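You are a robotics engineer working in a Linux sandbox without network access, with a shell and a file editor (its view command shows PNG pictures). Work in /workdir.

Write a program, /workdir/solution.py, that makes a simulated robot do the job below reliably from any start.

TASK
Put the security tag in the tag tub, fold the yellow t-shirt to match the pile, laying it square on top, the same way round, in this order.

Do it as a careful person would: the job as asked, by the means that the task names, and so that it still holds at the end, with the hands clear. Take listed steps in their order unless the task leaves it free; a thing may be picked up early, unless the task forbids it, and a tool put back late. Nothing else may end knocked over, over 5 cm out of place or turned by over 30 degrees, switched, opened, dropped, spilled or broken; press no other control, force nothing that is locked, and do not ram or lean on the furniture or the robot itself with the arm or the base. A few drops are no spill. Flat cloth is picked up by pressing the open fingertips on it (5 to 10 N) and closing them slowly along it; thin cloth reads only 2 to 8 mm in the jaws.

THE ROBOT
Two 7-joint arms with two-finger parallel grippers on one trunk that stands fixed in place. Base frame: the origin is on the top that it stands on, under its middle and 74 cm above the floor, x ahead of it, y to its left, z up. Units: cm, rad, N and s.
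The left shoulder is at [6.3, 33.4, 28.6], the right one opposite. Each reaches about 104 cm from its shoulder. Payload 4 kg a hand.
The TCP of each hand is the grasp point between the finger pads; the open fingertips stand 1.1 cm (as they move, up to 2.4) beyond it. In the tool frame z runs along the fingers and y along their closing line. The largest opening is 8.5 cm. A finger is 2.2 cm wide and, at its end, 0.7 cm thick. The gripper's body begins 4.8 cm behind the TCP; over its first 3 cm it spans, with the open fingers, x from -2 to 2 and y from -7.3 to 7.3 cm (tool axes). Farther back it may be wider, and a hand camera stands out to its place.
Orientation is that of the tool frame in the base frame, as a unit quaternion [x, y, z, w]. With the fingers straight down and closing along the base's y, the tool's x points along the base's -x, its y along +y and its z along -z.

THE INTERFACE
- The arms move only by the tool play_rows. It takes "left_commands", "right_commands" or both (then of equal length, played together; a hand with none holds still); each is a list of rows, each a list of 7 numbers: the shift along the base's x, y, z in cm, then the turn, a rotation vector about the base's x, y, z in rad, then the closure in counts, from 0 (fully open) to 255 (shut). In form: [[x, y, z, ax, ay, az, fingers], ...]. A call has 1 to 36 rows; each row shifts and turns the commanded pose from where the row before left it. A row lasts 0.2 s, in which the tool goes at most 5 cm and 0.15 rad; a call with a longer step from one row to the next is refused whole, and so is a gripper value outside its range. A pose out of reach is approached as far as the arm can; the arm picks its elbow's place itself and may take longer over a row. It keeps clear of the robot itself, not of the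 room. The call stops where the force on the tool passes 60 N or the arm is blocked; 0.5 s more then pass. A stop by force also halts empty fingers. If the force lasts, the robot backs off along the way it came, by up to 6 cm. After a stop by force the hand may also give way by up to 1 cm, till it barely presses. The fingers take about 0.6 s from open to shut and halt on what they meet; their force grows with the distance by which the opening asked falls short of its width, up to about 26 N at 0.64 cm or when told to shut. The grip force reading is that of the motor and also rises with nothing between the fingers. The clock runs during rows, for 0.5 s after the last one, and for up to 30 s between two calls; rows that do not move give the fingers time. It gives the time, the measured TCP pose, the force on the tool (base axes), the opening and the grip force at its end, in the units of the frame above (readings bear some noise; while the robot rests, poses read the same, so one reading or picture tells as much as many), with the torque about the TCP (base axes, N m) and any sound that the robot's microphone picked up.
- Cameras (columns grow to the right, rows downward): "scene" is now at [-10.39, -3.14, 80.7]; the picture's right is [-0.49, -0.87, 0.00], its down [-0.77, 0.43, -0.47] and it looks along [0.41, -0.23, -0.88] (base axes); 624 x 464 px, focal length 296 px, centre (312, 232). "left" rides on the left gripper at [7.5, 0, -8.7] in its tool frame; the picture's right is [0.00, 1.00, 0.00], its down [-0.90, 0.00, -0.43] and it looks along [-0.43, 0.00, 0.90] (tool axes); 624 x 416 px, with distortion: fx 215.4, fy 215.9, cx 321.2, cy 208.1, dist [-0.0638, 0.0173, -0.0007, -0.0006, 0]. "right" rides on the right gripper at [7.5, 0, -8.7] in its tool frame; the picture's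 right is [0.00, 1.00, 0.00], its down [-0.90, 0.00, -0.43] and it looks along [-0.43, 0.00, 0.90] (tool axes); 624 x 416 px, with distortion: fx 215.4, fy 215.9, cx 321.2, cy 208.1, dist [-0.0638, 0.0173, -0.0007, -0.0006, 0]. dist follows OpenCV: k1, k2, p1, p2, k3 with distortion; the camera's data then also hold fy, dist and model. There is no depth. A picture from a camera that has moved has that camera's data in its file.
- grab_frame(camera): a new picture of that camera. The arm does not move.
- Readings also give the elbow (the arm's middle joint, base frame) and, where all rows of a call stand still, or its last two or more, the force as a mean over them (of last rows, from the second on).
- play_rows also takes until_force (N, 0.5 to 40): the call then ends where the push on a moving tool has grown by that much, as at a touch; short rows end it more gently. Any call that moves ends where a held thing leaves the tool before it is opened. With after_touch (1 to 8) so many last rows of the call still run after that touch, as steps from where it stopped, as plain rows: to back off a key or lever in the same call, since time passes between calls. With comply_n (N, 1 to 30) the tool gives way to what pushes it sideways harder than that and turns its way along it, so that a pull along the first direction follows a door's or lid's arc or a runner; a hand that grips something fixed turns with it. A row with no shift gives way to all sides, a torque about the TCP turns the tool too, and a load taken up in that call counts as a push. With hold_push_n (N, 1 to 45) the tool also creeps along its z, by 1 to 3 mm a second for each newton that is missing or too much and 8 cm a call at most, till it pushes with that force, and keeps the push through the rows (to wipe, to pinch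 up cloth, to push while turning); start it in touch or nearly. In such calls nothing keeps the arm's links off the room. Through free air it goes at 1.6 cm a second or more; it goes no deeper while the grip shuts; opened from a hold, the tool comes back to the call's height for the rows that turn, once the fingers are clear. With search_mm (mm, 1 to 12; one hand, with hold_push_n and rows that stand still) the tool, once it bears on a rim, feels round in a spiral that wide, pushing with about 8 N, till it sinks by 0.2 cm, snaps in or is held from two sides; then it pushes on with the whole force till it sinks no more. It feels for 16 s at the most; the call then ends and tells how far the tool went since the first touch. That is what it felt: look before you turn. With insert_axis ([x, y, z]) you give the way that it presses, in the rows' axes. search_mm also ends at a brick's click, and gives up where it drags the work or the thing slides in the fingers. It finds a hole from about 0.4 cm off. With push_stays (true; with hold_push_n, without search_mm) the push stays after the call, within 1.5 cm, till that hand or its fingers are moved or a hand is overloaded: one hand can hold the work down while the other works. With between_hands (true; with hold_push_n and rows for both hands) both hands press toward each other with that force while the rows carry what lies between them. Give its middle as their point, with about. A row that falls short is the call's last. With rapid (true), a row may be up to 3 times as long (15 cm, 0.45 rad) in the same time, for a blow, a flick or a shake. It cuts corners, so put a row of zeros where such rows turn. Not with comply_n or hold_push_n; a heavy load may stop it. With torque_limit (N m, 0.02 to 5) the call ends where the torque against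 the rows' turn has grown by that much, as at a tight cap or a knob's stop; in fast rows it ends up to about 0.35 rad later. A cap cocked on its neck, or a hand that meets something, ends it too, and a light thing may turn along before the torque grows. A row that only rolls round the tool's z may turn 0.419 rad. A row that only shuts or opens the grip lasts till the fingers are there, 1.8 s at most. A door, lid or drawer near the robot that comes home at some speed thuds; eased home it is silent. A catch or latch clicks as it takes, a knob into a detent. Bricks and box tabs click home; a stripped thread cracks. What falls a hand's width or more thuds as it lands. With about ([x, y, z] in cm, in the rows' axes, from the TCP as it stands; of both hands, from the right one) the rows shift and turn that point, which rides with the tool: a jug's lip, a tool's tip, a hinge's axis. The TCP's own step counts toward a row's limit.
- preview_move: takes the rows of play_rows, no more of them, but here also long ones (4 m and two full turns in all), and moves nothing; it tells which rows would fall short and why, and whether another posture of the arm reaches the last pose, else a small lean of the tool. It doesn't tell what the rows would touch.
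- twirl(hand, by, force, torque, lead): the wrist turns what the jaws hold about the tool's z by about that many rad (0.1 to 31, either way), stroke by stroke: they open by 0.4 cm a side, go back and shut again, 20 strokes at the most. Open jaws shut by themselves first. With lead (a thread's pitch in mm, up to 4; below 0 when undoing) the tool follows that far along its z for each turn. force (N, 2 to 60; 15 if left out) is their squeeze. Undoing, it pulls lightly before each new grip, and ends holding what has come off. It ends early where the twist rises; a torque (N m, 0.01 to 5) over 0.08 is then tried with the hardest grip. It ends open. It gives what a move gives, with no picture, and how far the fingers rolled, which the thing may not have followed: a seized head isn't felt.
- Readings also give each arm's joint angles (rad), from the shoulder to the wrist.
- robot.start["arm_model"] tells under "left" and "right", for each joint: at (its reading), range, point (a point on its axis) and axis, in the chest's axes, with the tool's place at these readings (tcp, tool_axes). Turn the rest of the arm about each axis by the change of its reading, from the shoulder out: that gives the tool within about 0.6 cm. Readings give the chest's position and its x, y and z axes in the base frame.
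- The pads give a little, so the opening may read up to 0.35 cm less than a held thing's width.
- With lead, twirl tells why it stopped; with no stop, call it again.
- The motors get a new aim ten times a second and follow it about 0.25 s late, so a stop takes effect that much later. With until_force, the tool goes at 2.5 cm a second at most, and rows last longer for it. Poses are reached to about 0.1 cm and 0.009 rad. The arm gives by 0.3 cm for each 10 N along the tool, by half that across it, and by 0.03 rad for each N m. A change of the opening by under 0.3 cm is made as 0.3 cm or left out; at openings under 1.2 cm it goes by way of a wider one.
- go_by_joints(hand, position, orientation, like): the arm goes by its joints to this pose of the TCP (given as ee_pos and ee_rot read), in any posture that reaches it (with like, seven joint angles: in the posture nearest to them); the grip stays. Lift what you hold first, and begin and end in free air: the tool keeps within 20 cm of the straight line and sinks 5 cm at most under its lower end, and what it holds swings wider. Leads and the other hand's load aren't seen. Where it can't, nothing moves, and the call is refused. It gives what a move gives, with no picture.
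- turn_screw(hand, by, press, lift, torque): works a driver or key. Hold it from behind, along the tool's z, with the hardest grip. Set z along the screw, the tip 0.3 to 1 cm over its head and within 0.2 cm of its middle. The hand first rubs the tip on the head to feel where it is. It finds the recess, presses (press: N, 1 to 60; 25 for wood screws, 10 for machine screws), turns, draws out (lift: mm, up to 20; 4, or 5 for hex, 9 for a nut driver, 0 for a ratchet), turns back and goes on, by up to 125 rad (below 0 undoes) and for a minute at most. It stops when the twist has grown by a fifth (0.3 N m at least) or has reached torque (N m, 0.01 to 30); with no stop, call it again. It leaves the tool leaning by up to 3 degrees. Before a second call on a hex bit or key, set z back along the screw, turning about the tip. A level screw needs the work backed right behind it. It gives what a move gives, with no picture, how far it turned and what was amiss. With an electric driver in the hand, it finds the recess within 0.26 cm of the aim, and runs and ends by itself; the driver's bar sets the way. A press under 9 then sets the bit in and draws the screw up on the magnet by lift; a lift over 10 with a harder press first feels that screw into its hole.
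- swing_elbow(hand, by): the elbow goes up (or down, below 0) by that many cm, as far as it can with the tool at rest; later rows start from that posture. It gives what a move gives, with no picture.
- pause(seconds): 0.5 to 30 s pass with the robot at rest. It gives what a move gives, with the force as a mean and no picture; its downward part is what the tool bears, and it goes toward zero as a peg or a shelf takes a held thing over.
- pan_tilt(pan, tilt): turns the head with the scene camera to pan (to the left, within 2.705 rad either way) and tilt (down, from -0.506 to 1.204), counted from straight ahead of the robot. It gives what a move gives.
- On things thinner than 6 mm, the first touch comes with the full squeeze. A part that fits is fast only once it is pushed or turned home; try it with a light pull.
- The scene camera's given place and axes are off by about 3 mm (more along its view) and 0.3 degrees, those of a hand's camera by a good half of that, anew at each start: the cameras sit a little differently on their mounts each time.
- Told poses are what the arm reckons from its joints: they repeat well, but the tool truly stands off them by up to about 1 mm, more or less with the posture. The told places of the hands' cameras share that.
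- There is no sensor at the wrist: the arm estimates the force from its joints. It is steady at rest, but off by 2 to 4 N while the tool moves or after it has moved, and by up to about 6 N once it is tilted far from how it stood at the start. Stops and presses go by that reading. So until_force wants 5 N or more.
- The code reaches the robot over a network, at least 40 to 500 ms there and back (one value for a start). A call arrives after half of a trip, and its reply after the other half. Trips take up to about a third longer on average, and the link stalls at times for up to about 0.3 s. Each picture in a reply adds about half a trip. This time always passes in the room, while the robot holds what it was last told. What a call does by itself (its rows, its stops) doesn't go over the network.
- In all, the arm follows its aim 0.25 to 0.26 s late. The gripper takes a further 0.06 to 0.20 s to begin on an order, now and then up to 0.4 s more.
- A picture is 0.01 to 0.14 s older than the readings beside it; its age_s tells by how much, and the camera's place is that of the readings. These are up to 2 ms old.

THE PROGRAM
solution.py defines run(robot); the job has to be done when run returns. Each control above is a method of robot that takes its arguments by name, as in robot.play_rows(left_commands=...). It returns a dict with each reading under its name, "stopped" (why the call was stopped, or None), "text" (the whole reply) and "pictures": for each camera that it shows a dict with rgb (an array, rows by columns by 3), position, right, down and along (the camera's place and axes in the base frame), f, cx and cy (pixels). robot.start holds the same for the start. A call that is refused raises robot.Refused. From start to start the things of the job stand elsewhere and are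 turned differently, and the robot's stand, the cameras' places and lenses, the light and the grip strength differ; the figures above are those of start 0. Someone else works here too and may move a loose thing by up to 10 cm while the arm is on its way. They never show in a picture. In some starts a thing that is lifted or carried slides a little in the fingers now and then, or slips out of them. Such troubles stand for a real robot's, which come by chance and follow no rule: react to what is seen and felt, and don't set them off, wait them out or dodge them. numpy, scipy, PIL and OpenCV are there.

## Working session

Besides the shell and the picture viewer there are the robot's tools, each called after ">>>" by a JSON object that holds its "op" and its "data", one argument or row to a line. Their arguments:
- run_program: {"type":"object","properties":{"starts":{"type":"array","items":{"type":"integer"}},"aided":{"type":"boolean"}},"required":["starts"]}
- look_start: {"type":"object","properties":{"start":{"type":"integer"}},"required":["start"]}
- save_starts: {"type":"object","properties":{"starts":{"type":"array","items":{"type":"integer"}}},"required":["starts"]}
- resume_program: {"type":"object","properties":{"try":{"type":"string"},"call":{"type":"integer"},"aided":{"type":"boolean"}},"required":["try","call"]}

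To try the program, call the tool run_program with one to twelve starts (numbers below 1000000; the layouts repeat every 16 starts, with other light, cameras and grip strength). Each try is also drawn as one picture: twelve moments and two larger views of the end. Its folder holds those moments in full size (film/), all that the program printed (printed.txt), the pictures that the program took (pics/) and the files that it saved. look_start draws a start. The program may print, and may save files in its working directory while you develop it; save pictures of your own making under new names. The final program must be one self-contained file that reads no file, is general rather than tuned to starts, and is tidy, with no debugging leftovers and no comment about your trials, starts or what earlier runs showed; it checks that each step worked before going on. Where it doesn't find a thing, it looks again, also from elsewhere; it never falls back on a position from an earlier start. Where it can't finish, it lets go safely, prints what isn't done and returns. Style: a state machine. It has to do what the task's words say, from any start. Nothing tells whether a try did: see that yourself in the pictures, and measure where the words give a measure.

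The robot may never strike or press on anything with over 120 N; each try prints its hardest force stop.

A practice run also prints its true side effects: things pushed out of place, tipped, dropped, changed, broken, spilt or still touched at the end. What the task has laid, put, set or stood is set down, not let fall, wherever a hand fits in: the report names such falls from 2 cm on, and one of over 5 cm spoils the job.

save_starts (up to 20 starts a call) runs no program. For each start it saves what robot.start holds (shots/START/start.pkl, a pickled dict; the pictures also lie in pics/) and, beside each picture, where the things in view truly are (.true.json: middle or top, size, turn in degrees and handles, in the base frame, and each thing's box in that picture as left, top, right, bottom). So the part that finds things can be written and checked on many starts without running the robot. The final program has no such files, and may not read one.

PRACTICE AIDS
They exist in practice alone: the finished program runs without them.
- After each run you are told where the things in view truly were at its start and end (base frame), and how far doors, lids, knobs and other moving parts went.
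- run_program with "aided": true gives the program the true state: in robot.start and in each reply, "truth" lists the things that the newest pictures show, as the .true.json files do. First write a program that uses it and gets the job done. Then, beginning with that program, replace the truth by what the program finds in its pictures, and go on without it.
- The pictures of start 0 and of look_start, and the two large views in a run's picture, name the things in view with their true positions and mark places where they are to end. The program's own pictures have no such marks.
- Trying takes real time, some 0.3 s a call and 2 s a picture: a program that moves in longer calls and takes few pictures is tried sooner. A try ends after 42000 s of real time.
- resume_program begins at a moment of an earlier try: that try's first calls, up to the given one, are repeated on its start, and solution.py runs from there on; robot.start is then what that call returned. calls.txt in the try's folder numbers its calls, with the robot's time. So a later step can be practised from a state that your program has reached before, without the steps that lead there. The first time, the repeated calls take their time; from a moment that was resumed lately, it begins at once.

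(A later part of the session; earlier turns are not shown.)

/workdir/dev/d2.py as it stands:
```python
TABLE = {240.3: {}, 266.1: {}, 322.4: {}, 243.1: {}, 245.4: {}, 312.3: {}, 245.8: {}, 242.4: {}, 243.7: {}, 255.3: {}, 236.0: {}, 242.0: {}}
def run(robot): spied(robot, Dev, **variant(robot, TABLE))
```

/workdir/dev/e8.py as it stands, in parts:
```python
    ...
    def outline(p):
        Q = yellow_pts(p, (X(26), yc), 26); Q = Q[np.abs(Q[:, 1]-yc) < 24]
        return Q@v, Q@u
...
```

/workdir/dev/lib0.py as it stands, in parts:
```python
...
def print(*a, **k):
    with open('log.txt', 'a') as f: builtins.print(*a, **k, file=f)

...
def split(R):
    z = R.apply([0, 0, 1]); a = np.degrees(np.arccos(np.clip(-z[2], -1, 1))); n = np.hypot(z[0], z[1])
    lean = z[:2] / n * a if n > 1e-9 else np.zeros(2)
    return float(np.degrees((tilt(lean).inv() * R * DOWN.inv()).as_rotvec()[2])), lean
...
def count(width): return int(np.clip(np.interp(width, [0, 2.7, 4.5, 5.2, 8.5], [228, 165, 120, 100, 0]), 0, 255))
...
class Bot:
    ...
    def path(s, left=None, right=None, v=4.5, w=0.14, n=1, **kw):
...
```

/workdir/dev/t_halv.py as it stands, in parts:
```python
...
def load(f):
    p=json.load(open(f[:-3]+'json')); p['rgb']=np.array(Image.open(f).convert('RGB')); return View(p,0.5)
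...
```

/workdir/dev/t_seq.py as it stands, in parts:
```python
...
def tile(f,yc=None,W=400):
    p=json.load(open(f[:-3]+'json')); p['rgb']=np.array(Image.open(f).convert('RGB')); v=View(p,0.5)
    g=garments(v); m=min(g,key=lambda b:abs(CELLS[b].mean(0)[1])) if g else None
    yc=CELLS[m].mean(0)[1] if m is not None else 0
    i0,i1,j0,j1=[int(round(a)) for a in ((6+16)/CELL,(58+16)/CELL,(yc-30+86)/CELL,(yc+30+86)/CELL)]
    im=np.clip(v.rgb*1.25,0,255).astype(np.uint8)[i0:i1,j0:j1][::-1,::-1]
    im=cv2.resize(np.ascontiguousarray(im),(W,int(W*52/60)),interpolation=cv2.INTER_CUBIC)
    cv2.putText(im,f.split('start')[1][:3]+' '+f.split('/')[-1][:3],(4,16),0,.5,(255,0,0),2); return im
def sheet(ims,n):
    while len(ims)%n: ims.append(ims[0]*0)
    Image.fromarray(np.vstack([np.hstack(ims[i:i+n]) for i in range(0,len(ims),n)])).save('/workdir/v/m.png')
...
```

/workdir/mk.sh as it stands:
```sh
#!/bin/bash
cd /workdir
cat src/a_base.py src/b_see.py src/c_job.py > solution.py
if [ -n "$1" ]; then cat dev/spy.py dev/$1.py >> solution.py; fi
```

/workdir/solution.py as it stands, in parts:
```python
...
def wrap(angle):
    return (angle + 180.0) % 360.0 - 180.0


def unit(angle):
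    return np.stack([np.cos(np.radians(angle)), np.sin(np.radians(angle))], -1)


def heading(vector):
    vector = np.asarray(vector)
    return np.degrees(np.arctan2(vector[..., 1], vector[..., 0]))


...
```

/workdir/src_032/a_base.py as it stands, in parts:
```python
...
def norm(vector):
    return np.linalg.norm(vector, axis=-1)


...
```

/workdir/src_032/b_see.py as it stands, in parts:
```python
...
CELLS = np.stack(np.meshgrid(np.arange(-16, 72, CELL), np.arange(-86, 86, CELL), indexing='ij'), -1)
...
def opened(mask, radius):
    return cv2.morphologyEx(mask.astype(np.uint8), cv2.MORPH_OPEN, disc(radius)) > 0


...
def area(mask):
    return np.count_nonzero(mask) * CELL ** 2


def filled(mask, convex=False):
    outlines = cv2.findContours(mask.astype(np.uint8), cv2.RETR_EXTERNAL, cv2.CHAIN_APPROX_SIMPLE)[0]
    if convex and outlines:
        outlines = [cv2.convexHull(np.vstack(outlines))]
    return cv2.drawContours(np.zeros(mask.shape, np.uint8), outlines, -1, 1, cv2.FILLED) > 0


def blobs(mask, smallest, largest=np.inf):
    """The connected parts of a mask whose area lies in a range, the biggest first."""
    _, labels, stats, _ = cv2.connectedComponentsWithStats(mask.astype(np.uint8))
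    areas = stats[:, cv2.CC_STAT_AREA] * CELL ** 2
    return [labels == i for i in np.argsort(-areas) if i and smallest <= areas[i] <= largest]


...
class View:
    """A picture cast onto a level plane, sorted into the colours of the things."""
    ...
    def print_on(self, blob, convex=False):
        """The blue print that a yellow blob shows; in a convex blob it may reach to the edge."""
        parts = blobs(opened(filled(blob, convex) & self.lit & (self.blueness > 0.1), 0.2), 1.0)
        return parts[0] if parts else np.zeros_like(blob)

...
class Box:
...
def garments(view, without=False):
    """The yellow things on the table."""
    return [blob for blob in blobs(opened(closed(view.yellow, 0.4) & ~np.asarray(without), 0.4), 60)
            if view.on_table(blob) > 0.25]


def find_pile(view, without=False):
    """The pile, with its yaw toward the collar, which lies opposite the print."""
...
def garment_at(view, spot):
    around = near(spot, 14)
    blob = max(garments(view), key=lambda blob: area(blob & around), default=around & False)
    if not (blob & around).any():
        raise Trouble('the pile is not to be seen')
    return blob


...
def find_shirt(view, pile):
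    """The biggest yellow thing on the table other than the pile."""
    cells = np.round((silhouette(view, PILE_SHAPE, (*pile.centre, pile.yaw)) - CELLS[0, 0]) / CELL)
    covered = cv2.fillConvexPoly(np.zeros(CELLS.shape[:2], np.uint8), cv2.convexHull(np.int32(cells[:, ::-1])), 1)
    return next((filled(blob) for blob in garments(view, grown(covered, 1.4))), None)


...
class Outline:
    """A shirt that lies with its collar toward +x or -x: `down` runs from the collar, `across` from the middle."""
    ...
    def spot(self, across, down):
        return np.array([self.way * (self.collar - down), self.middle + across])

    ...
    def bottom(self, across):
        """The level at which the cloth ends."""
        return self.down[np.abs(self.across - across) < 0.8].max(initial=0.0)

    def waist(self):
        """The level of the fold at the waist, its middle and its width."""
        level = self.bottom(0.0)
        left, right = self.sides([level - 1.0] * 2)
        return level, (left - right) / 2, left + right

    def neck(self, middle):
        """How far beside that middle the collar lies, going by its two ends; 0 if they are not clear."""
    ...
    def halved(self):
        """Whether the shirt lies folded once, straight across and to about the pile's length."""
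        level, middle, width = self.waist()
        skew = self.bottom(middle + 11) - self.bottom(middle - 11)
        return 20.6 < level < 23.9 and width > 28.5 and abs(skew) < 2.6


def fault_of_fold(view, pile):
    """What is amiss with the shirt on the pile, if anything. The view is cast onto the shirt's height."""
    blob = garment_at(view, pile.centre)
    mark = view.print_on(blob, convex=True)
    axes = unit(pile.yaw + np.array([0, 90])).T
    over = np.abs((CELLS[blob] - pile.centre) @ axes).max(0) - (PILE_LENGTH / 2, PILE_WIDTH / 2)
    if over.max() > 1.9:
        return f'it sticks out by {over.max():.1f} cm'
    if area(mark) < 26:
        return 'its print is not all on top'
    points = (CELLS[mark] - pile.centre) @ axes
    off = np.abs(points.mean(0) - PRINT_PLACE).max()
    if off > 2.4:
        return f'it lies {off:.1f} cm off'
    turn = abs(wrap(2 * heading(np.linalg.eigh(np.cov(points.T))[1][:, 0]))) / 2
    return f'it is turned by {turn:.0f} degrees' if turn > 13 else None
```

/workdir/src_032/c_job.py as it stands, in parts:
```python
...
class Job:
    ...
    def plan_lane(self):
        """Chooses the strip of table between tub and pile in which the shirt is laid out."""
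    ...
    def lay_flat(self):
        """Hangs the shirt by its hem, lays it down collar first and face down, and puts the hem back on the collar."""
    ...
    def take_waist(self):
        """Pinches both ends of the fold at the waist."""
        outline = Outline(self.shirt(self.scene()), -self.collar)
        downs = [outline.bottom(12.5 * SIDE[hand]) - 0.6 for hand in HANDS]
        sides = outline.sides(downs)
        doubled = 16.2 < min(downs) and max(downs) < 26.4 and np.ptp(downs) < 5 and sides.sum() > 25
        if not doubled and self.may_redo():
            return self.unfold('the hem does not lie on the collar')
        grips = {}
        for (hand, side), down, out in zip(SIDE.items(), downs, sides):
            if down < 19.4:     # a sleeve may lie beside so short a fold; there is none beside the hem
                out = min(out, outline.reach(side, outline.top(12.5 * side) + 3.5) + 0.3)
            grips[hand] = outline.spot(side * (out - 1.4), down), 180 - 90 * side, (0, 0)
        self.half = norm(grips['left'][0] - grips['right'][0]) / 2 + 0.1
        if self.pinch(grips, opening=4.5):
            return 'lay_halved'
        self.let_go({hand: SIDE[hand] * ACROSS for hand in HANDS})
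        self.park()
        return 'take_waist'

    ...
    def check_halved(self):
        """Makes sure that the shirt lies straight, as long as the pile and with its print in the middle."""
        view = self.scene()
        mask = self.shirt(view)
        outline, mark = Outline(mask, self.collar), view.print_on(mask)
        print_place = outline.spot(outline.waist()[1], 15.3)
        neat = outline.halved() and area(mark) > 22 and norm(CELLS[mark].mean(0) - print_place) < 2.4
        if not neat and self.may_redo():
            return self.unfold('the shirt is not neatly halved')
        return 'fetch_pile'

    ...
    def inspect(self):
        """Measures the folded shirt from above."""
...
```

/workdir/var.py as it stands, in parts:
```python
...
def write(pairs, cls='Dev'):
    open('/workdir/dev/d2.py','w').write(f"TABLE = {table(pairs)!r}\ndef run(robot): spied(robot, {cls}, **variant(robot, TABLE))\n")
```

```bash
cd /workdir; cat > dev/t_thr.py <<'EOF'
import sys,pickle; sys.path.insert(0,'/workdir/dev')
from t_seq import *
def pic(f):
    if f.endswith('pkl'): return dict(pickle.load(open(f,'rb')))
    p=json.load(open(f[:-3]+'json')); p['rgb']=np.array(Image.open(f).convert('RGB')); return p
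def A(v,inside,t):
    parts=blobs(opened(inside&v.lit&(v.blueness>t),0.2),1.0); return area(parts[0]) if parts else 0
def row(v,m,convex):
    inside=filled(m,convex); hole=blobs(filled(m)&~v.yellow,15)
    if not hole: return None
    peak=np.percentile(v.blueness[hole[0]],85)
    return v.table_blue,peak,A(v,inside,0.1),A(v,inside,v.table_blue-0.05),A(v,inside,peak-0.35),A(v,inside,-0.1),A(v,inside,v.table_blue-0.25)
S=[];H=[]
for f in sorted(glob.glob('/workdir/runs/0[12]*/p*check_halved.pkl'))+['/workdir/runs/032_start%d/pics/%03d_scene.png'%a for a in ((392,71),(393,69),(394,81),(395,68),(396,74),(397,72),(398,72),(399,73),(400,77),(401,73),(402,79),(403,71))]:
    v=View(pic(f),0.5); g=garments(v)
    if g:
        r=row(v,filled(min(g,key=lambda b:abs(CELLS[b].mean(0)[1]))),False)
        if r: S.append(r); 
fs=[f for f in sorted(glob.glob('/workdir/runs/0[12]*/p*inspect.pkl'))]+[sorted(glob.glob(d+'/pics/*_left.png')+glob.glob(d+'/pics/*_right.png'))[-1] for d in sorted(glob.glob('/workdir/runs/032_*')) if '399' not in d]
for f in fs:
    p=pic(f)
    if 'dist' not in p or p['rgb'].shape[0]!=416: continue
    v=View(p,8.3); g=garments(v)
    if g:
        r=row(v,min(g,key=lambda b:norm(CELLS[b].mean(0)-v.eye[:2])),True)
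        if r: H.append(r)
np.set_printoptions(suppress=True,linewidth=150)
for n,X in (('scene',S),('hand',H)):
    X=np.array(X); print(n,len(X),'table peak | 0.1, tb-.05, peak-.35, -0.1, tb-.25'); print(np.percentile(X,[0,3,10,25,50,75,90,100],axis=0).round(2)); print('lowest peak',X[np.argsort(X[:,1])[:4]].round(2))
EOF
timeout 570 python dev/t_thr.py
```

```text
scene 42 table peak | 0.1, tb-.05, peak-.35, -0.1, tb-.25
[[-0.02  0.26 20.16 22.2  23.36 28.04 27.  ]
 [ 0.05  0.33 23.15 28.39 27.77 32.36 34.91]
 [ 0.06  0.36 27.52 30.58 28.65 34.6  36.2 ]
 [ 0.08  0.4  29.81 31.25 30.57 36.66 37.19]
 [ 0.13  0.45 32.18 33.6  32.66 38.34 38.64]
 [ 0.17  0.5  34.69 34.73 34.11 39.78 39.83]
 [ 0.2   0.53 36.14 35.87 35.37 41.13 40.94]
 [ 0.27  0.65 40.24 40.12 37.92 45.88 45.64]]
lowest peak [[-0.02  0.26 27.48 33.64 34.12 34.56 38.64]
 [ 0.06  0.32 20.16 27.92 29.4  32.12 34.68]
 [ 0.06  0.34 33.32 36.48 36.88 39.8  41.68]
 [ 0.06  0.36 28.92 33.56 33.6  37.08 39.52]]
hand 61 table peak | 0.1, tb-.05, peak-.35, -0.1, tb-.25
[[-0.    0.3  10.76 10.36 10.12 12.96 12.64]
 [ 0.03  0.31 26.19 28.54 26.83 32.36 33.26]
 [ 0.06  0.35 28.04 29.16 28.56 33.68 33.84]
 [ 0.09  0.4  31.68 32.92 32.8  36.28 37.64]
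 [ 0.13  0.44 34.2  35.04 34.56 39.24 39.84]
 [ 0.16  0.47 37.44 38.   37.4  42.4  42.64]
 [ 0.18  0.53 40.12 39.64 38.92 44.04 43.8 ]
 [ 0.27  0.63 46.72 46.32 46.32 50.52 50.32]]
lowest peak [[-0.    0.3  28.68 33.68 33.6  34.92 39.12]
 [ 0.03  0.31 27.48 31.2  31.72 33.68 35.96]
 [ 0.08  0.31 29.56 32.6  34.6  36.44 38.36]
 [ 0.02  0.33 29.44 33.84 33.76 35.52 38.4 ]]
```

```bash
cd /workdir; python - <<'EOF'
import sys; sys.path.insert(0,'/workdir/dev')
from t_seq import *
ims=[]
for s in (396,392,398):
    fs=sorted(glob.glob(f'/workdir/runs/032_start{s}/pics/*_scene.png'))
    n=[i for i,f in enumerate(fs) if int(f.split('/')[-1][:3])>={396:74,392:71,398:72}[s]][0]
    ims+=[tile(f,W=400) for f in fs[n-3:n+1]]
fs=sorted(glob.glob('/workdir/runs/032_start398/pics/*_scene.png')); n=[i for i,f in enumerate(fs) if '442_' in f][0]
ims+=[tile(f,W=400) for f in fs[n-3:n+1]]
sheet(ims,4)
EOF
```

```text
(no output)
```

View /workdir/v/m.png

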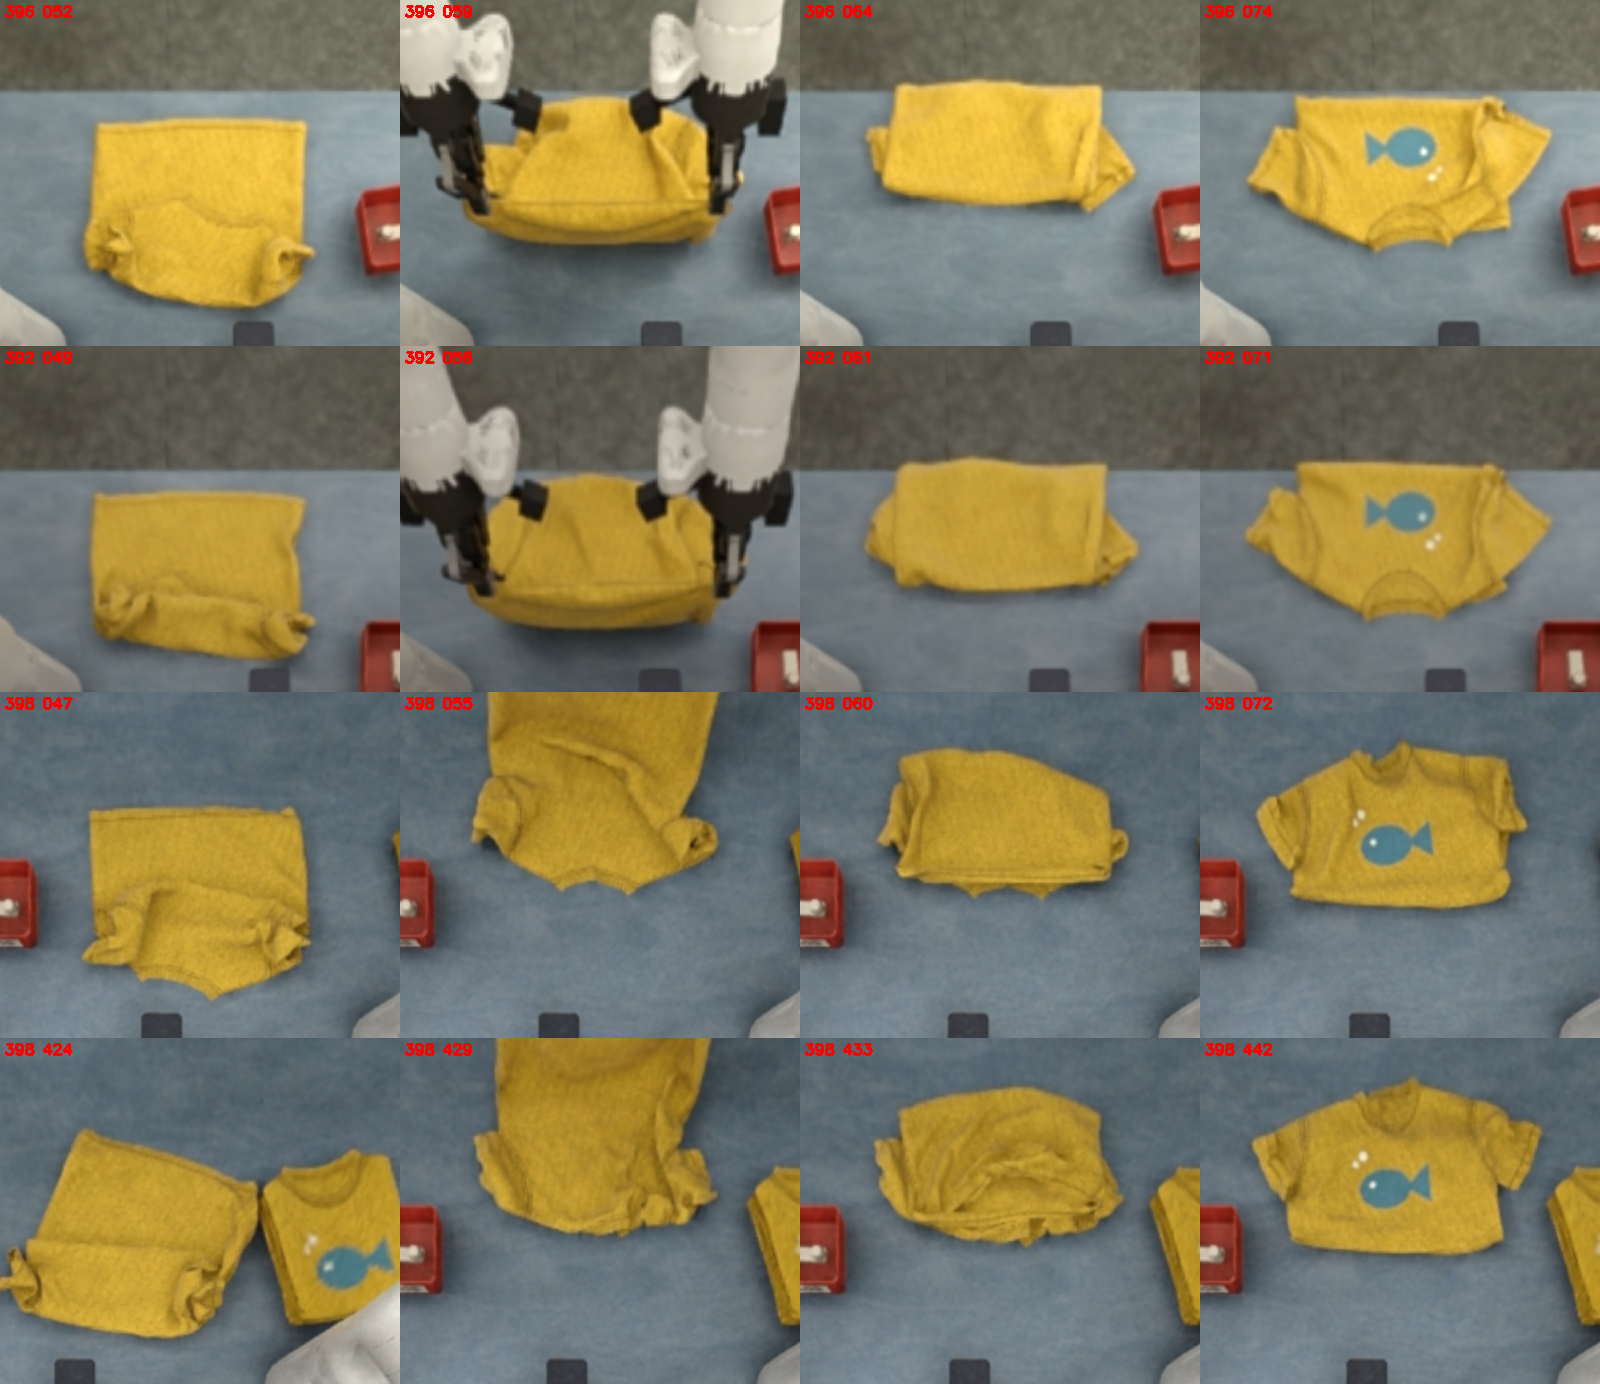

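```bash
cd /workdir; python - <<'EOF'
p='src/b_see.py'; s=open(p).read()
a="""        parts = blobs(opened(filled(blob, convex) & self.lit & (self.blueness > 0.1), 0.2), 1.0)"""
assert s.count(a)==1
s=s.replace(a,"""        blue = self.lit & (self.blueness > self.table_blue - 0.05)
        parts = blobs(opened(filled(blob, convex) & blue, 0.2), 1.0)""")
open(p,'w').write(s)
EOF
./mk.sh; cp solution.py sol_new.py; cat > dev/t_turn.py <<'EOF'
import sys,pickle; sys.path.insert(0,'/workdir/dev')
from t_seq import *
from sol_new import *
def pic(f):
    if f.endswith('pkl'): return dict(pickle.load(open(f,'rb')))
    p=json.load(open(f[:-3]+'json')); p['rgb']=np.array(Image.open(f).convert('RGB')); return p
fs=sorted(glob.glob('/workdir/runs/0[123]*/p*check_halved.pkl'))+['/workdir/runs/032_start%d/pics/%03d_scene.png'%a for a in ((392,71),(393,69),(394,81),(395,68),(396,74),(397,72),(398,72),(398,442),(399,73),(399,105),(400,77),(401,73),(402,79),(403,71))]
for f in fs:
    p=pic(f); v=View(p,0.5)
    if p.get('pile'): m=find_shirt(v,Box(*p['pile'],0)); way=np.sign(unit(p['pile'][1])[0])
    else: m=filled(min(garments(v),key=lambda b:abs(CELLS[b].mean(0)[1]))); way=1 if int(f.split('start')[1][:3]) in (393,395,398,402,403) else -1
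    mark=v.print_on(m); o=Outline(m,way); level,mid,width=o.waist(); skew=o.bottom(mid+11)-o.bottom(mid-11)
    if area(mark)<5: print(f[14:33],'no print'); continue
    turn=wrap(2*heading(np.linalg.eigh(np.cov(CELLS[mark].T))[1][:,0]))/2; off=norm(CELLS[mark].mean(0)-o.spot(mid,15.3))
    res=''
    if f.endswith('pkl'):
        n=f.split('/')[-1][:4]; nx=[g for g in sorted(glob.glob(f.rsplit('/',1)[0]+'/p*.pkl')) if g.split('/')[-1][:4]>n and ('inspect' in g or 'check_halved' in g)]
        if nx and 'inspect' in nx[0]:
            q=pic(nx[0])
            if 'dist' in q:
                try: res=str(fault_of_fold(View(q,8.3),Box(*q['pile'],0)))+' A%.0f'%area(View(q,8.3).print_on(garment_at(View(q,8.3),q['pile'][0]),True))
                except Exception as e: res='?'
    print(f[14:26].replace('_start',' '),'%+d len %.1f w %.1f sk %+.1f A %.0f off %.1f turn %+.0f neck %+.1f'%(way,level,width,skew,area(mark),off,turn,o.neck(mid)),'' if o.halved() and off<2.4 else 'REJ',res)
EOF
timeout 570 python dev/t_turn.py
```

```text
022 320 -1 len 23.8 w 32.0 sk +0.2 A 31 off 0.8 turn +5 neck +0.0  None A32
022_start323/p139_c no print
022 324 +1 len 21.8 w 32.0 sk +0.0 A 33 off 0.5 turn +3 neck +0.5  
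022 325 -1 len 22.0 w 32.4 sk +0.6 A 34 off 0.3 turn +6 neck +0.0  None A35
022 329 +1 len 21.0 w 32.6 sk +0.0 A 34 off 0.5 turn -5 neck -1.0  None A35
022 331 +1 len 22.0 w 32.4 sk -0.6 A 31 off 0.5 turn -1 neck -0.9  None A35
022 333 -1 len 23.6 w 32.4 sk +0.6 A 35 off 0.6 turn +1 neck -0.7  
022 333 -1 len 22.4 w 32.2 sk +0.2 A 34 off 0.6 turn +4 neck -1.2  None A35
022 334 +1 len 22.4 w 32.4 sk -0.2 A 33 off 0.8 turn -1 neck -0.7  
022 335 -1 len 23.0 w 32.2 sk +0.8 A 35 off 0.7 turn -3 neck +1.6  None A38
024 340 +1 len 21.6 w 32.6 sk -0.2 A 33 off 0.8 turn -3 neck +0.0  
024 342 -1 len 24.2 w 31.8 sk +0.6 A 34 off 1.1 turn +1 neck +0.0 REJ None A33
024 345 +1 len 21.4 w 31.6 sk -1.0 A 31 off 1.1 turn -1 neck -0.0  
024 345 +1 len 21.0 w 32.0 sk -0.6 A 30 off 1.0 turn -2 neck -1.4  None A35
024 346 -1 len 23.6 w 29.6 sk +0.0 A 22 off 1.2 turn +8 neck -0.7  
024 346 -1 len 21.8 w 29.8 sk +0.4 A 33 off 2.0 turn +7 neck -3.1  
024 351 -1 len 25.6 w 32.4 sk +0.2 A 31 off 0.1 turn -0 neck +0.1 REJ 
024 351 -1 len 25.2 w 32.6 sk +0.4 A 32 off 0.3 turn +3 neck -0.9 REJ 
024 351 -1 len 22.2 w 31.4 sk +0.8 A 30 off 0.7 turn -2 neck +0.0  None A33
025 352 -1 len 22.0 w 32.6 sk +0.0 A 35 off 0.7 turn +2 neck +0.0  
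025 353 -1 len 22.4 w 31.0 sk -0.2 A 34 off 0.7 turn +1 neck +0.0  
025 354 +1 len 21.6 w 32.4 sk +0.2 A 34 off 0.7 turn +0 neck +0.5  None A33
025 355 +1 len 22.2 w 32.6 sk -0.2 A 35 off 0.5 turn -3 neck -1.3  None A34
025 357 -1 len 22.6 w 31.4 sk +0.8 A 37 off 0.7 turn -0 neck +1.1  None A37
025 358 -1 len 22.4 w 31.8 sk +0.0 A 34 off 0.4 turn +1 neck +0.0  None A36
025 360 -1 len 21.0 w 32.6 sk +0.6 A 40 off 0.5 turn +0 neck +0.0  None A34
025 362 -1 len 22.4 w 32.0 sk +0.2 A 34 off 0.4 turn -0 neck +0.7  
025 363 +1 len 22.2 w 32.2 sk +0.0 A 31 off 0.4 turn +1 neck +0.1  None A34
025_start365/p054_c no print
025 365 -1 len 22.6 w 32.6 sk +1.0 A 36 off 0.4 turn +1 neck -0.2  None A35
025 366 +1 len 22.0 w 32.0 sk -0.6 A 34 off 0.8 turn -1 neck -0.7  None A35
025 367 -1 len 22.6 w 32.6 sk +0.6 A 36 off 0.9 turn -1 neck +0.6  None A35
030 384 -1 len 22.4 w 32.6 sk -3.0 A 32 off 3.3 turn +1 neck +0.0 REJ 
031 384 -1 len 22.0 w 30.6 sk -0.4 A 28 off 1.0 turn +2 neck +0.0  None A31
032 392 -1 len 22.8 w 30.8 sk +0.4 A 31 off 0.5 turn +1 neck -0.2  
032 393 +1 len 22.4 w 31.6 sk -0.6 A 31 off 0.7 turn +2 neck -0.2  
032 394 -1 len 22.4 w 32.2 sk +0.8 A 35 off 0.4 turn -1 neck +0.6  
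032 395 +1 len 22.0 w 32.2 sk -0.4 A 31 off 1.0 turn +5 neck +1.4  
032 396 -1 len 21.8 w 32.6 sk +0.2 A 31 off 0.6 turn +3 neck -0.7  
032 397 -1 len 22.8 w 31.6 sk +0.4 A 34 off 0.5 turn +0 neck +0.2  
032 398 +1 len 23.6 w 31.8 sk -0.6 A 35 off 1.4 turn +10 neck +0.6  
032 398 +1 len 25.2 w 31.4 sk -0.6 A 35 off 0.7 turn +9 neck +0.0 REJ 
032 399 -1 len 22.0 w 31.2 sk +1.8 A 28 off 0.9 turn -4 neck -0.7  
032_start399/pics/1 no print
032 400 -1 len 22.4 w 32.4 sk +0.6 A 36 off 0.6 turn -1 neck +0.2  
032 401 -1 len 21.4 w 31.8 sk +1.2 A 32 off 0.6 turn +0 neck +0.0  
032 402 +1 len 22.2 w 32.6 sk -0.4 A 35 off 0.5 turn +0 neck -0.7  
032 403 +1 len 21.8 w 32.4 sk -0.4 A 31 off 0.9 turn +0 neck -0.4  
```

```bash
cd /workdir; python - <<'EOF'
def rep(a,b):
    global s
    assert s.count(a)==1,(a,s.count(a))
    s=s.replace(a,b)
p='src/b_see.py'; s=open(p).read()
rep('''def fault_of_fold(view, pile):''','''def slant(points):
    """By how much the length of a print is turned away from the second axis."""
    return abs(wrap(2 * heading(np.linalg.eigh(np.cov(points.T))[1][:, 0]))) / 2


def fault_of_fold(view, pile):''')
rep('''    turn = abs(wrap(2 * heading(np.linalg.eigh(np.cov(points.T))[1][:, 0]))) / 2
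''','''    turn = slant(points)
''')
open(p,'w').write(s)
p='src/c_job.py'; s=open(p).read()
rep('''        neat = outline.halved() and area(mark) > 22 and norm(CELLS[mark].mean(0) - print_place) < 2.4
''','''        neat = (outline.halved() and area(mark) > 22 and norm(CELLS[mark].mean(0) - print_place) < 2.4
                and slant(CELLS[mark]) < 8.5)
''')
rep('''lies straight, as long as the pile and with its print in the middle."""''','''lies straight, as long as the pile, with its print square in the middle."""''')
rep("16.2 < min(downs) and max(downs) < 26.4 and np.ptp(downs) < 5 and","14.0 < min(downs) and max(downs) < 26.4 and np.ptp(downs) < 6 and")
open(p,'w').write(s)
EOF
./mk.sh; cp solution.py sol_new.py; cat > dev/t_cmp.py <<'EOF'
import sys,pickle,glob,json; sys.path.insert(0,'/workdir')
import numpy as np, sol_032 as O, sol_new as N
from multiprocessing import Pool
def one(f):
    p=dict(pickle.load(open(f,'rb'))); out=[]
    for M in (O,N):
        if 'lay_flat' in f:
            v=M.View(p,0.5); m=M.find_shirt(v,M.Box(*p['pile'],0)); y=np.mean([t[1] for t in p['tips'].values()])
            out.append(0 if m is None else M.area(v.print_on(m)&(np.abs(M.CELLS[...,1]-y)<9)))
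        else:
            b=M.find_pile(M.View(p,0.0)); out.append(b and (b.centre.round(1).tolist(),round(b.yaw),round(b.misfit,2)))
    return f,out
fs=sorted(glob.glob('/workdir/runs/02[245]*/p*lay_flat.pkl'))+sorted(glob.glob('/workdir/runs/02[245]*/p*plan_lane.pkl'))
n=0
with Pool(6) as P:
    for f,(a,b) in P.imap(one,fs):
        n+=1
        if 'lay_flat' in f:
            if max(a,b)>3: print(f[14:],round(a),round(b))
        elif (a is None)!=(b is None) or a and (np.abs(np.subtract(a[0],b[0])).max()>0.2 or abs(O.wrap(a[1]-b[1]))>2): print(f[14:],a,b)
print(n,'compared')
EOF
timeout 500 python dev/t_cmp.py; python plan.py >/dev/null; ./mk.sh d1; head -1 dev/d2.py >> solution.py; cd dev; timeout 70 python mock.py 336 338 | grep -v NOTE | cut -c1-260; cd ..; ./mk.sh
```

```text
121 compared
===== 336 t 187 survey take_tag place_tag check_tag plan_lane take_sleeve trail take_other_sleeve spread take_corners lay_flat take_waist lay_halved check_halved fetch_pile take_side lay_on_pile inspect return_pile finish
===== 338 t 190 survey take_tag place_tag check_tag plan_lane take_sleeve trail take_other_sleeve spread take_corners lay_flat take_waist lay_halved check_halved fetch_pile take_side lay_on_pile inspect return_pile finish
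```

View /workdir/runs/032_start402/film.png

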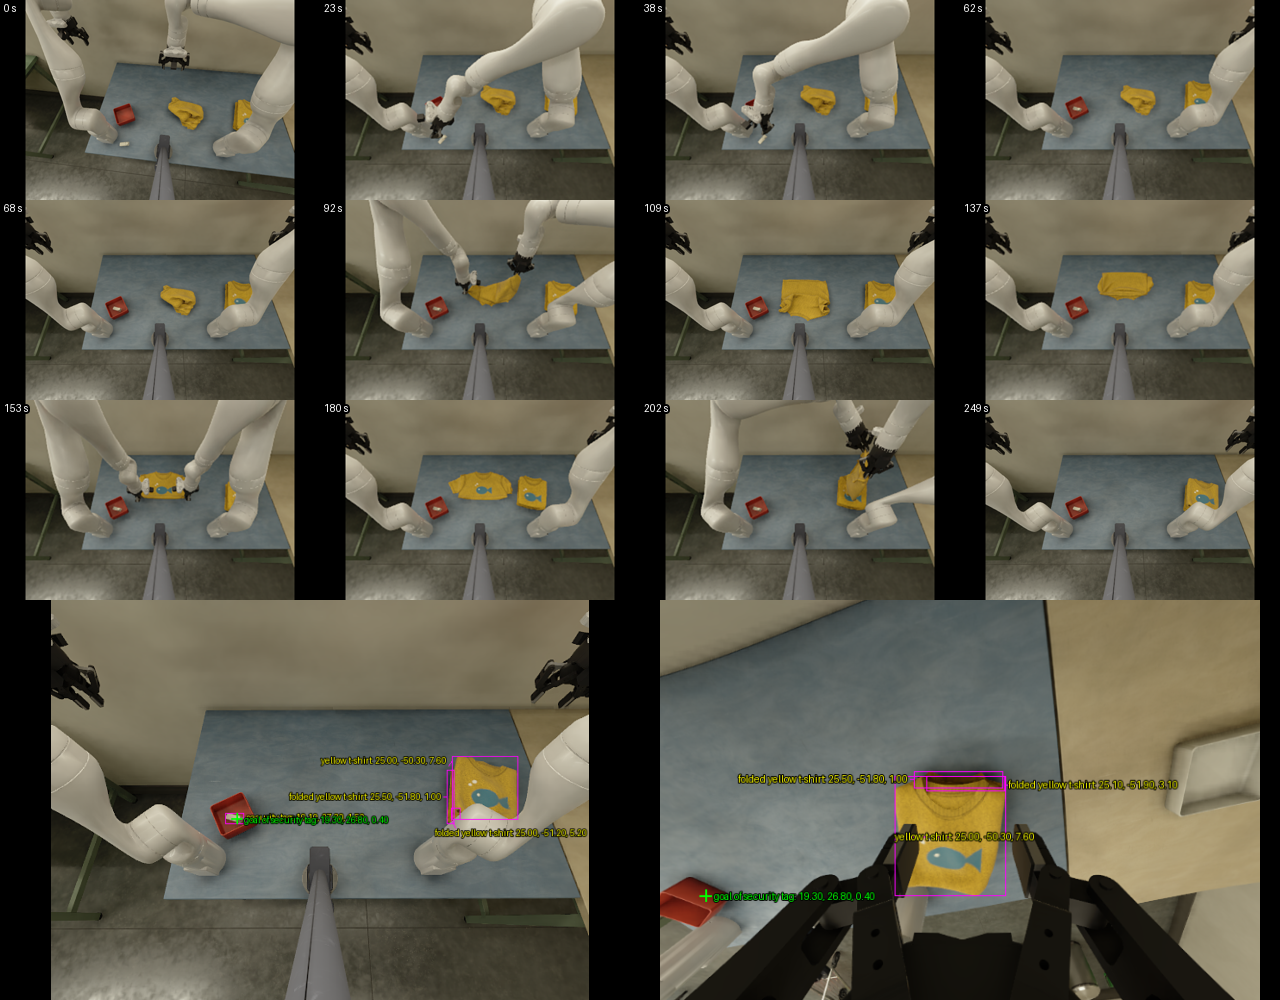

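```bash
cd /workdir; ./mk.sh; cp solution.py sol_033.py; cp -r src src_033; awk 'length>120' solution.py | wc -l; grep -n "open(\|pickle\|truth" solution.py; tail -3 solution.py
```

```text
0

def run(robot):
    Job(robot).run()
```

>>> {"op": "run_program", "data": {
  "starts": [404,405,406,407,408,409,410,411,412,413,414,415]
}}

```text
start 404: the program ran to its end; ended at 708 s after 281 calls; force stops 0; side effects: none; picture: runs/033_start404/film.png
truly, at the start (base frame, cm): security tag middle [0.9, 10.7, 1.1], turned 146.0 degrees; tag tub top [19.9, 19.1, 0.4], turned -90.0 degrees; yellow t-shirt middle [18.9, -13.1, 2.8], its own corners (two of the hem, then the upper outer ends) [[24.8, -18.1, 0.2], [15.5, -15.8, 0.1], [24.4, -6.4, 0.1], [23.3, -10.9, 3.6]], the middle of its top edge [22.2, -10.2, 2.9], 22% lying open; tag tub middle [19.9, 19.1, 2.5], turned -90.0 degrees
truly, at the end (base frame, cm): security tag middle [20.0, 18.9, 1.5], turned -49.0 degrees; tag tub top [19.9, 19.1, 0.4], turned -90.0 degrees; yellow t-shirt middle [12.3, -58.6, 7.6], its own corners (two of the hem, then the upper outer ends) [[22.3, -54.9, 6.4], [21.2, -59.4, 6.4], [14.5, -55.8, 6.3], [15.0, -62.1, 7.9]], the middle of its top edge [23.2, -59.1, 6.6], 27% lying open; folded yellow t-shirt middle [12.0, -58.5, 5.2], turned -90.0 degrees; folded yellow t-shirt middle [12.7, -58.8, 3.1], turned -88.0 degrees; folded yellow t-shirt middle [12.6, -58.5, 1.0], turned -87.0 degrees
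the fold is not neat: it sticks out by 2.8 cm
lay_flat: the shirt lies face up

start 405: the program ran to its end; ended at 286 s after 111 calls; force stops 0; side effects: none; picture: runs/033_start405/film.png
truly, at the start (base frame, cm): security tag middle [26.2, -15.5, 1.1], turned 156.0 degrees; tag tub top [10.1, -19.1, 0.4], turned 90.0 degrees; yellow t-shirt middle [17.9, 14.1, 2.8], its own corners (two of the hem, then the upper outer ends) [[11.0, 17.6, 0.2], [20.6, 17.5, 0.1], [14.2, 6.3, 0.1], [14.2, 10.9, 3.7]], the middle of its top edge [15.4, 10.4, 2.9], 22% lying open; tag tub middle [10.1, -19.1, 2.5], turned 90.0 degrees
truly, at the end (base frame, cm): security tag middle [9.6, -19.2, 1.5], turned 45.0 degrees; tag tub top [10.1, -19.1, 0.4], turned 90.0 degrees; yellow t-shirt middle [15.4, 51.8, 7.5], its own corners (two of the hem, then the upper outer ends) [[2.9, 48.5, 6.4], [9.3, 54.8, 6.5], [13.4, 48.6, 6.3], [13.1, 56.1, 8.0]], the middle of its top edge [4.5, 54.1, 6.7], 28% lying open; folded yellow t-shirt middle [13.8, 51.8, 5.2], turned 80.0 degrees; folded yellow t-shirt middle [13.6, 53.1, 3.1], turned 80.0 degrees; folded yellow t-shirt middle [13.3, 52.8, 1.0], turned 80.0 degrees

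start 406: the program ran to its end; ended at 288 s after 110 calls; force stops 0; side effects: none; picture: runs/033_start406/film.png
truly, at the start (base frame, cm): security tag middle [26.7, -7.2, 1.1], turned -71.0 degrees; tag tub top [10.1, -19.1, 0.4], turned 90.0 degrees; yellow t-shirt middle [12.0, 15.5, 2.8], its own corners (two of the hem, then the upper outer ends) [[8.3, 22.3, 0.2], [16.1, 16.7, 0.1], [4.4, 11.2, 0.1], [7.0, 15.0, 3.7]], the middle of its top edge [7.8, 13.9, 2.9], 22% lying open
truly, at the end (base frame, cm): security tag middle [9.9, -19.1, 1.5], turned 0.0 degrees; tag tub top [10.1, -19.1, 0.4], turned 90.0 degrees; yellow t-shirt middle [18.1, 52.4, 7.6], its own corners (two of the hem, then the upper outer ends) [[8.4, 49.3, 6.4], [9.3, 53.7, 6.4], [17.8, 48.8, 6.3], [13.7, 54.6, 7.2]], the middle of its top edge [6.4, 54.7, 6.8], 27% lying open; folded yellow t-shirt middle [18.3, 52.1, 5.2], turned 87.0 degrees; folded yellow t-shirt middle [18.0, 52.8, 3.1], turned 88.0 degrees; folded yellow t-shirt middle [17.4, 52.8, 1.0], turned 86.0 degrees

start 407: the program ran to its end; ended at 236 s after 98 calls; force stops 0; side effects: none; picture: runs/033_start407/film.png
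truly, at the start (base frame, cm): security tag middle [30.9, -24.5, 1.1], turned 162.0 degrees; tag tub top [15.1, -19.1, 0.4], turned 90.0 degrees; yellow t-shirt middle [21.7, 7.5, 2.8], its own corners (two of the hem, then the upper outer ends) [[15.4, 12.0, 0.2], [24.9, 10.4, 0.1], [16.8, 0.3, 0.1], [17.5, 4.9, 3.7]], the middle of its top edge [18.7, 4.3, 2.9], 22% lying open; tag tub middle [15.1, -19.1, 2.5], turned 90.0 degrees
truly, at the end (base frame, cm): security tag middle [15.0, -18.9, 1.5], turned 91.0 degrees; tag tub top [15.1, -19.1, 0.4], turned 90.0 degrees; yellow t-shirt middle [25.8, 63.6, 7.5], its own corners (two of the hem, then the upper outer ends) [[16.4, 56.5, 6.4], [21.8, 61.5, 7.4], [22.9, 59.0, 6.3], [24.0, 66.0, 7.2]], the middle of its top edge [13.7, 62.0, 6.4], 30% lying open; folded yellow t-shirt middle [23.2, 63.2, 5.2], turned 99.0 degrees; folded yellow t-shirt middle [22.6, 63.0, 3.1], turned 100.0 degrees; folded yellow t-shirt middle [22.3, 62.9, 1.0], turned 102.0 degrees

start 408: the program ran to its end; ended at 285 s after 111 calls; force stops 0; side effects: none; picture: runs/033_start408/film.png
truly, at the start (base frame, cm): security tag middle [34.2, -12.5, 1.1], turned 76.0 degrees; tag tub top [10.1, -19.1, 0.4], turned 90.0 degrees; yellow t-shirt middle [16.7, 14.2, 2.8], its own corners (two of the hem, then the upper outer ends) [[10.8, 19.2, 0.2], [20.1, 16.7, 0.1], [11.1, 7.5, 0.1], [12.3, 11.9, 3.6]], the middle of its top edge [13.4, 11.2, 2.9], 22% lying open
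truly, at the end (base frame, cm): security tag middle [9.6, -19.6, 1.5], turned 45.0 degrees; tag tub top [10.1, -19.1, 0.4], turned 90.0 degrees; yellow t-shirt middle [18.8, 57.3, 7.6], its own corners (two of the hem, then the upper outer ends) [[6.8, 55.2, 6.4], [12.5, 57.9, 6.3], [16.7, 53.9, 6.3], [15.7, 61.7, 7.9]], the middle of its top edge [7.7, 59.9, 6.5], 27% lying open; folded yellow t-shirt middle [17.7, 57.0, 5.2], turned 78.0 degrees; folded yellow t-shirt middle [17.5, 58.3, 3.1], turned 80.0 degrees; folded yellow t-shirt middle [17.4, 58.2, 1.0], turned 81.0 degrees

start 409: the program ran to its end; ended at 260 s after 110 calls; force stops 0; side effects: none; picture: runs/033_start409/film.png
truly, at the start (base frame, cm): security tag middle [4.2, 21.3, 1.1], turned -131.0 degrees; tag tub top [19.9, 19.1, 0.4], turned -90.0 degrees; yellow t-shirt middle [13.7, -13.4, 2.8], its own corners (two of the hem, then the upper outer ends) [[18.9, -19.2, 0.2], [10.0, -15.5, 0.1], [20.1, -7.4, 0.1], [18.4, -11.7, 3.6]], the middle of its top edge [17.4, -10.9, 2.9], 22% lying open; tag tub middle [19.9, 19.1, 2.5], turned -90.0 degrees
truly, at the end (base frame, cm): security tag middle [20.3, 19.2, 1.5], turned -46.0 degrees; tag tub top [19.9, 19.2, 0.4], turned -90.0 degrees; yellow t-shirt middle [24.3, -62.3, 7.6], its own corners (two of the hem, then the upper outer ends) [[31.6, -57.2, 7.5], [33.0, -61.2, 6.4], [26.9, -57.7, 6.3], [26.9, -66.1, 7.6]], the middle of its top edge [35.1, -60.3, 7.2], 27% lying open; folded yellow t-shirt middle [24.6, -62.4, 5.2], turned -77.0 degrees; folded yellow t-shirt middle [25.1, -62.3, 3.1], turned -76.0 degrees; folded yellow t-shirt middle [25.0, -61.5, 1.0], turned -77.0 degrees

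start 410: the program ran to its end; ended at 267 s after 96 calls; force stops 0; side effects: none; picture: runs/033_start410/film.png
truly, at the start (base frame, cm): security tag middle [36.3, -48.3, 1.1], turned -69.0 degrees; tag tub top [24.7, -52.8, 0.4], turned -5.0 degrees; yellow t-shirt middle [24.9, -24.7, 2.8], its own corners (two of the hem, then the upper outer ends) [[21.9, -17.5, 0.2], [29.1, -23.9, 0.1], [16.9, -28.2, 0.1], [19.9, -24.7, 3.7]], the middle of its top edge [20.6, -25.9, 2.9], 22% lying open; tag tub middle [24.7, -52.8, 2.5], turned -5.0 degrees; folded yellow t-shirt middle [25.7, 10.6, 5.2], turned 87.0 degrees; folded yellow t-shirt middle [25.3, 11.4, 3.1], turned 89.0 degrees; folded yellow t-shirt middle [24.8, 11.0, 1.0], turned 86.0 degrees
truly, at the end (base frame, cm): security tag middle [25.0, -53.2, 1.5], turned -49.0 degrees; tag tub top [24.7, -52.8, 0.4], turned -5.0 degrees; yellow t-shirt middle [26.0, 10.0, 7.5], its own corners (two of the hem, then the upper outer ends) [[17.1, 7.1, 6.4], [16.3, 12.8, 6.4], [23.1, 7.2, 6.3], [23.1, 12.8, 7.4]], the middle of its top edge [14.7, 10.6, 6.3], 28% lying open; tag tub middle [24.7, -52.8, 2.5], turned -5.0 degrees; scrap tray middle [17.1, 74.9, 2.0], turned 90.0 degrees

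start 411: the program ran to its end; ended at 276 s after 113 calls; force stops 0; side effects: none; picture: runs/033_start411/film.png
truly, at the start (base frame, cm): security tag middle [3.1, 19.9, 1.1], turned -150.0 degrees; tag tub top [19.9, 19.1, 0.4], turned -90.0 degrees; yellow t-shirt middle [21.3, -10.3, 2.8], its own corners (two of the hem, then the upper outer ends) [[27.8, -14.5, 0.2], [18.3, -13.3, 0.1], [26.0, -2.9, 0.1], [25.4, -7.5, 3.7]], the middle of its top edge [24.2, -6.9, 2.9], 22% lying open; tag tub middle [19.9, 19.1, 2.5], turned -90.0 degrees
truly, at the end (base frame, cm): security tag middle [19.5, 19.3, 1.5], turned -47.0 degrees; tag tub top [19.9, 19.1, 0.4], turned -90.0 degrees; yellow t-shirt middle [8.9, -50.8, 7.5], its own corners (two of the hem, then the upper outer ends) [[17.2, -49.9, 6.5], [16.6, -52.4, 7.2], [12.1, -46.6, 6.3], [11.3, -55.2, 8.1]], the middle of its top edge [19.9, -51.7, 6.4], 29% lying open; folded yellow t-shirt middle [9.0, -50.7, 5.2], turned -95.0 degrees; folded yellow t-shirt middle [9.3, -51.6, 3.1], turned -94.0 degrees; folded yellow t-shirt middle [9.0, -51.1, 1.0], turned -94.0 degrees

start 412: the program ran to its end; ended at 231 s after 96 calls; force stops 0; side effects: none; picture: runs/033_start412/film.png
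truly, at the start (base frame, cm): security tag middle [33.0, -29.1, 1.1], turned 70.0 degrees; tag tub top [22.8, -21.4, 0.4], turned 9.0 degrees; yellow t-shirt middle [23.5, 4.7, 2.8], its own corners (two of the hem, then the upper outer ends) [[16.8, 8.5, 0.2], [26.4, 7.8, 0.1], [19.3, -3.0, 0.1], [19.6, 1.6, 3.7]], the middle of its top edge [20.8, 1.1, 2.9], 22% lying open; tag tub middle [22.8, -21.4, 2.5], turned 9.0 degrees
truly, at the end (base frame, cm): security tag middle [22.5, -21.5, 1.5], turned 99.0 degrees; tag tub top [22.8, -21.4, 0.4], turned 9.0 degrees; yellow t-shirt middle [27.5, 58.4, 7.5], its own corners (two of the hem, then the upper outer ends) [[18.8, 55.2, 6.4], [18.8, 58.5, 6.4], [27.4, 55.7, 6.3], [23.5, 61.5, 7.4]], the middle of its top edge [16.0, 57.0, 6.4], 28% lying open; folded yellow t-shirt middle [26.5, 58.7, 5.2], turned 99.0 degrees; folded yellow t-shirt middle [25.8, 58.6, 3.1], turned 100.0 degrees; folded yellow t-shirt middle [25.5, 58.3, 1.0], turned 100.0 degrees

start 413: the program ran to its end; ended at 299 s after 106 calls; force stops 0; side effects: none; picture: runs/033_start413/film.png
truly, at the start (base frame, cm): security tag middle [31.8, -20.4, 1.1], turned -60.0 degrees; tag tub top [10.1, -19.1, 0.4], turned 90.0 degrees; yellow t-shirt middle [19.6, 8.5, 2.8], its own corners (two of the hem, then the upper outer ends) [[12.6, 11.9, 0.2], [22.3, 11.9, 0.1], [15.9, 0.6, 0.1], [15.9, 5.2, 3.6]], the middle of its top edge [17.2, 4.8, 2.9], 22% lying open
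truly, at the end (base frame, cm): security tag middle [9.7, -19.3, 1.5], turned -135.0 degrees; tag tub top [10.1, -19.1, 0.4], turned 90.0 degrees; yellow t-shirt middle [5.4, 57.5, 7.5], its own corners (two of the hem, then the upper outer ends) [[-3.5, 60.1, 6.4], [-2.7, 65.8, 6.3], [1.9, 55.8, 6.3], [6.0, 61.5, 7.3]], the middle of its top edge [-4.4, 62.9, 6.8], 28% lying open; folded yellow t-shirt middle [5.6, 57.3, 5.2], turned 60.0 degrees; folded yellow t-shirt middle [5.8, 57.4, 3.1], turned 61.0 degrees

start 414: the program ran to its end; ended at 210 s after 91 calls; force stops 0; side effects: none; picture: runs/033_start414/film.png
truly, at the start (base frame, cm): security tag middle [12.3, 15.7, 1.1], turned 179.0 degrees; tag tub top [24.9, 24.1, 0.4], turned -90.0 degrees; yellow t-shirt middle [19.3, -6.1, 2.8], its own corners (two of the hem, then the upper outer ends) [[24.4, -12.0, 0.2], [15.6, -8.1, 0.1], [25.8, -0.3, 0.1], [24.1, -4.5, 3.6]], the middle of its top edge [23.1, -3.6, 2.9], 22% lying open; tag tub middle [24.9, 24.1, 2.5], turned -90.0 degrees
truly, at the end (base frame, cm): security tag middle [25.0, 23.9, 1.5], turned -89.0 degrees; tag tub top [24.9, 24.1, 0.4], turned -90.0 degrees; yellow t-shirt middle [26.9, -45.5, 7.6], its own corners (two of the hem, then the upper outer ends) [[34.8, -44.4, 6.4], [35.5, -47.4, 7.0], [27.6, -43.2, 6.4], [28.9, -50.4, 7.6]], the middle of its top edge [38.0, -43.9, 6.4], 27% lying open; folded yellow t-shirt middle [27.4, -45.0, 5.2], turned -85.0 degrees; folded yellow t-shirt middle [28.0, -45.0, 3.1], turned -84.0 degrees; folded yellow t-shirt middle [28.5, -44.8, 1.0], turned -86.0 degrees

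start 415: the program ran to its end; ended at 313 s after 115 calls; force stops 0; side effects: none; picture: runs/033_start415/film.png
truly, at the start (base frame, cm): security tag middle [39.4, -14.6, 1.1], turned -66.0 degrees; tag tub top [28.0, -18.5, 0.4], turned -168.0 degrees; yellow t-shirt middle [18.4, 10.8, 2.8], its own corners (two of the hem, then the upper outer ends) [[13.7, 17.0, 0.2], [22.3, 12.6, 0.1], [11.6, 5.5, 0.1], [13.6, 9.6, 3.7]], the middle of its top edge [14.5, 8.6, 2.9], 22% lying open; tag tub middle [28.0, -18.5, 2.5], turned -168.0 degrees
truly, at the end (base frame, cm): security tag middle [28.1, -18.4, 1.5], turned -78.0 degrees; tag tub top [28.0, -18.5, 0.4], turned -168.0 degrees; yellow t-shirt middle [14.0, 59.9, 7.5], its own corners (two of the hem, then the upper outer ends) [[3.6, 61.0, 6.4], [6.5, 66.0, 6.4], [12.8, 57.7, 6.8], [13.6, 64.9, 7.2]], the middle of its top edge [3.4, 63.9, 6.7], 28% lying open; folded yellow t-shirt middle [13.2, 59.7, 5.2], turned 67.0 degrees; folded yellow t-shirt middle [13.3, 60.2, 3.1], turned 69.0 degrees; folded yellow t-shirt middle [13.2, 59.9, 1.0], turned 71.0 degrees
```

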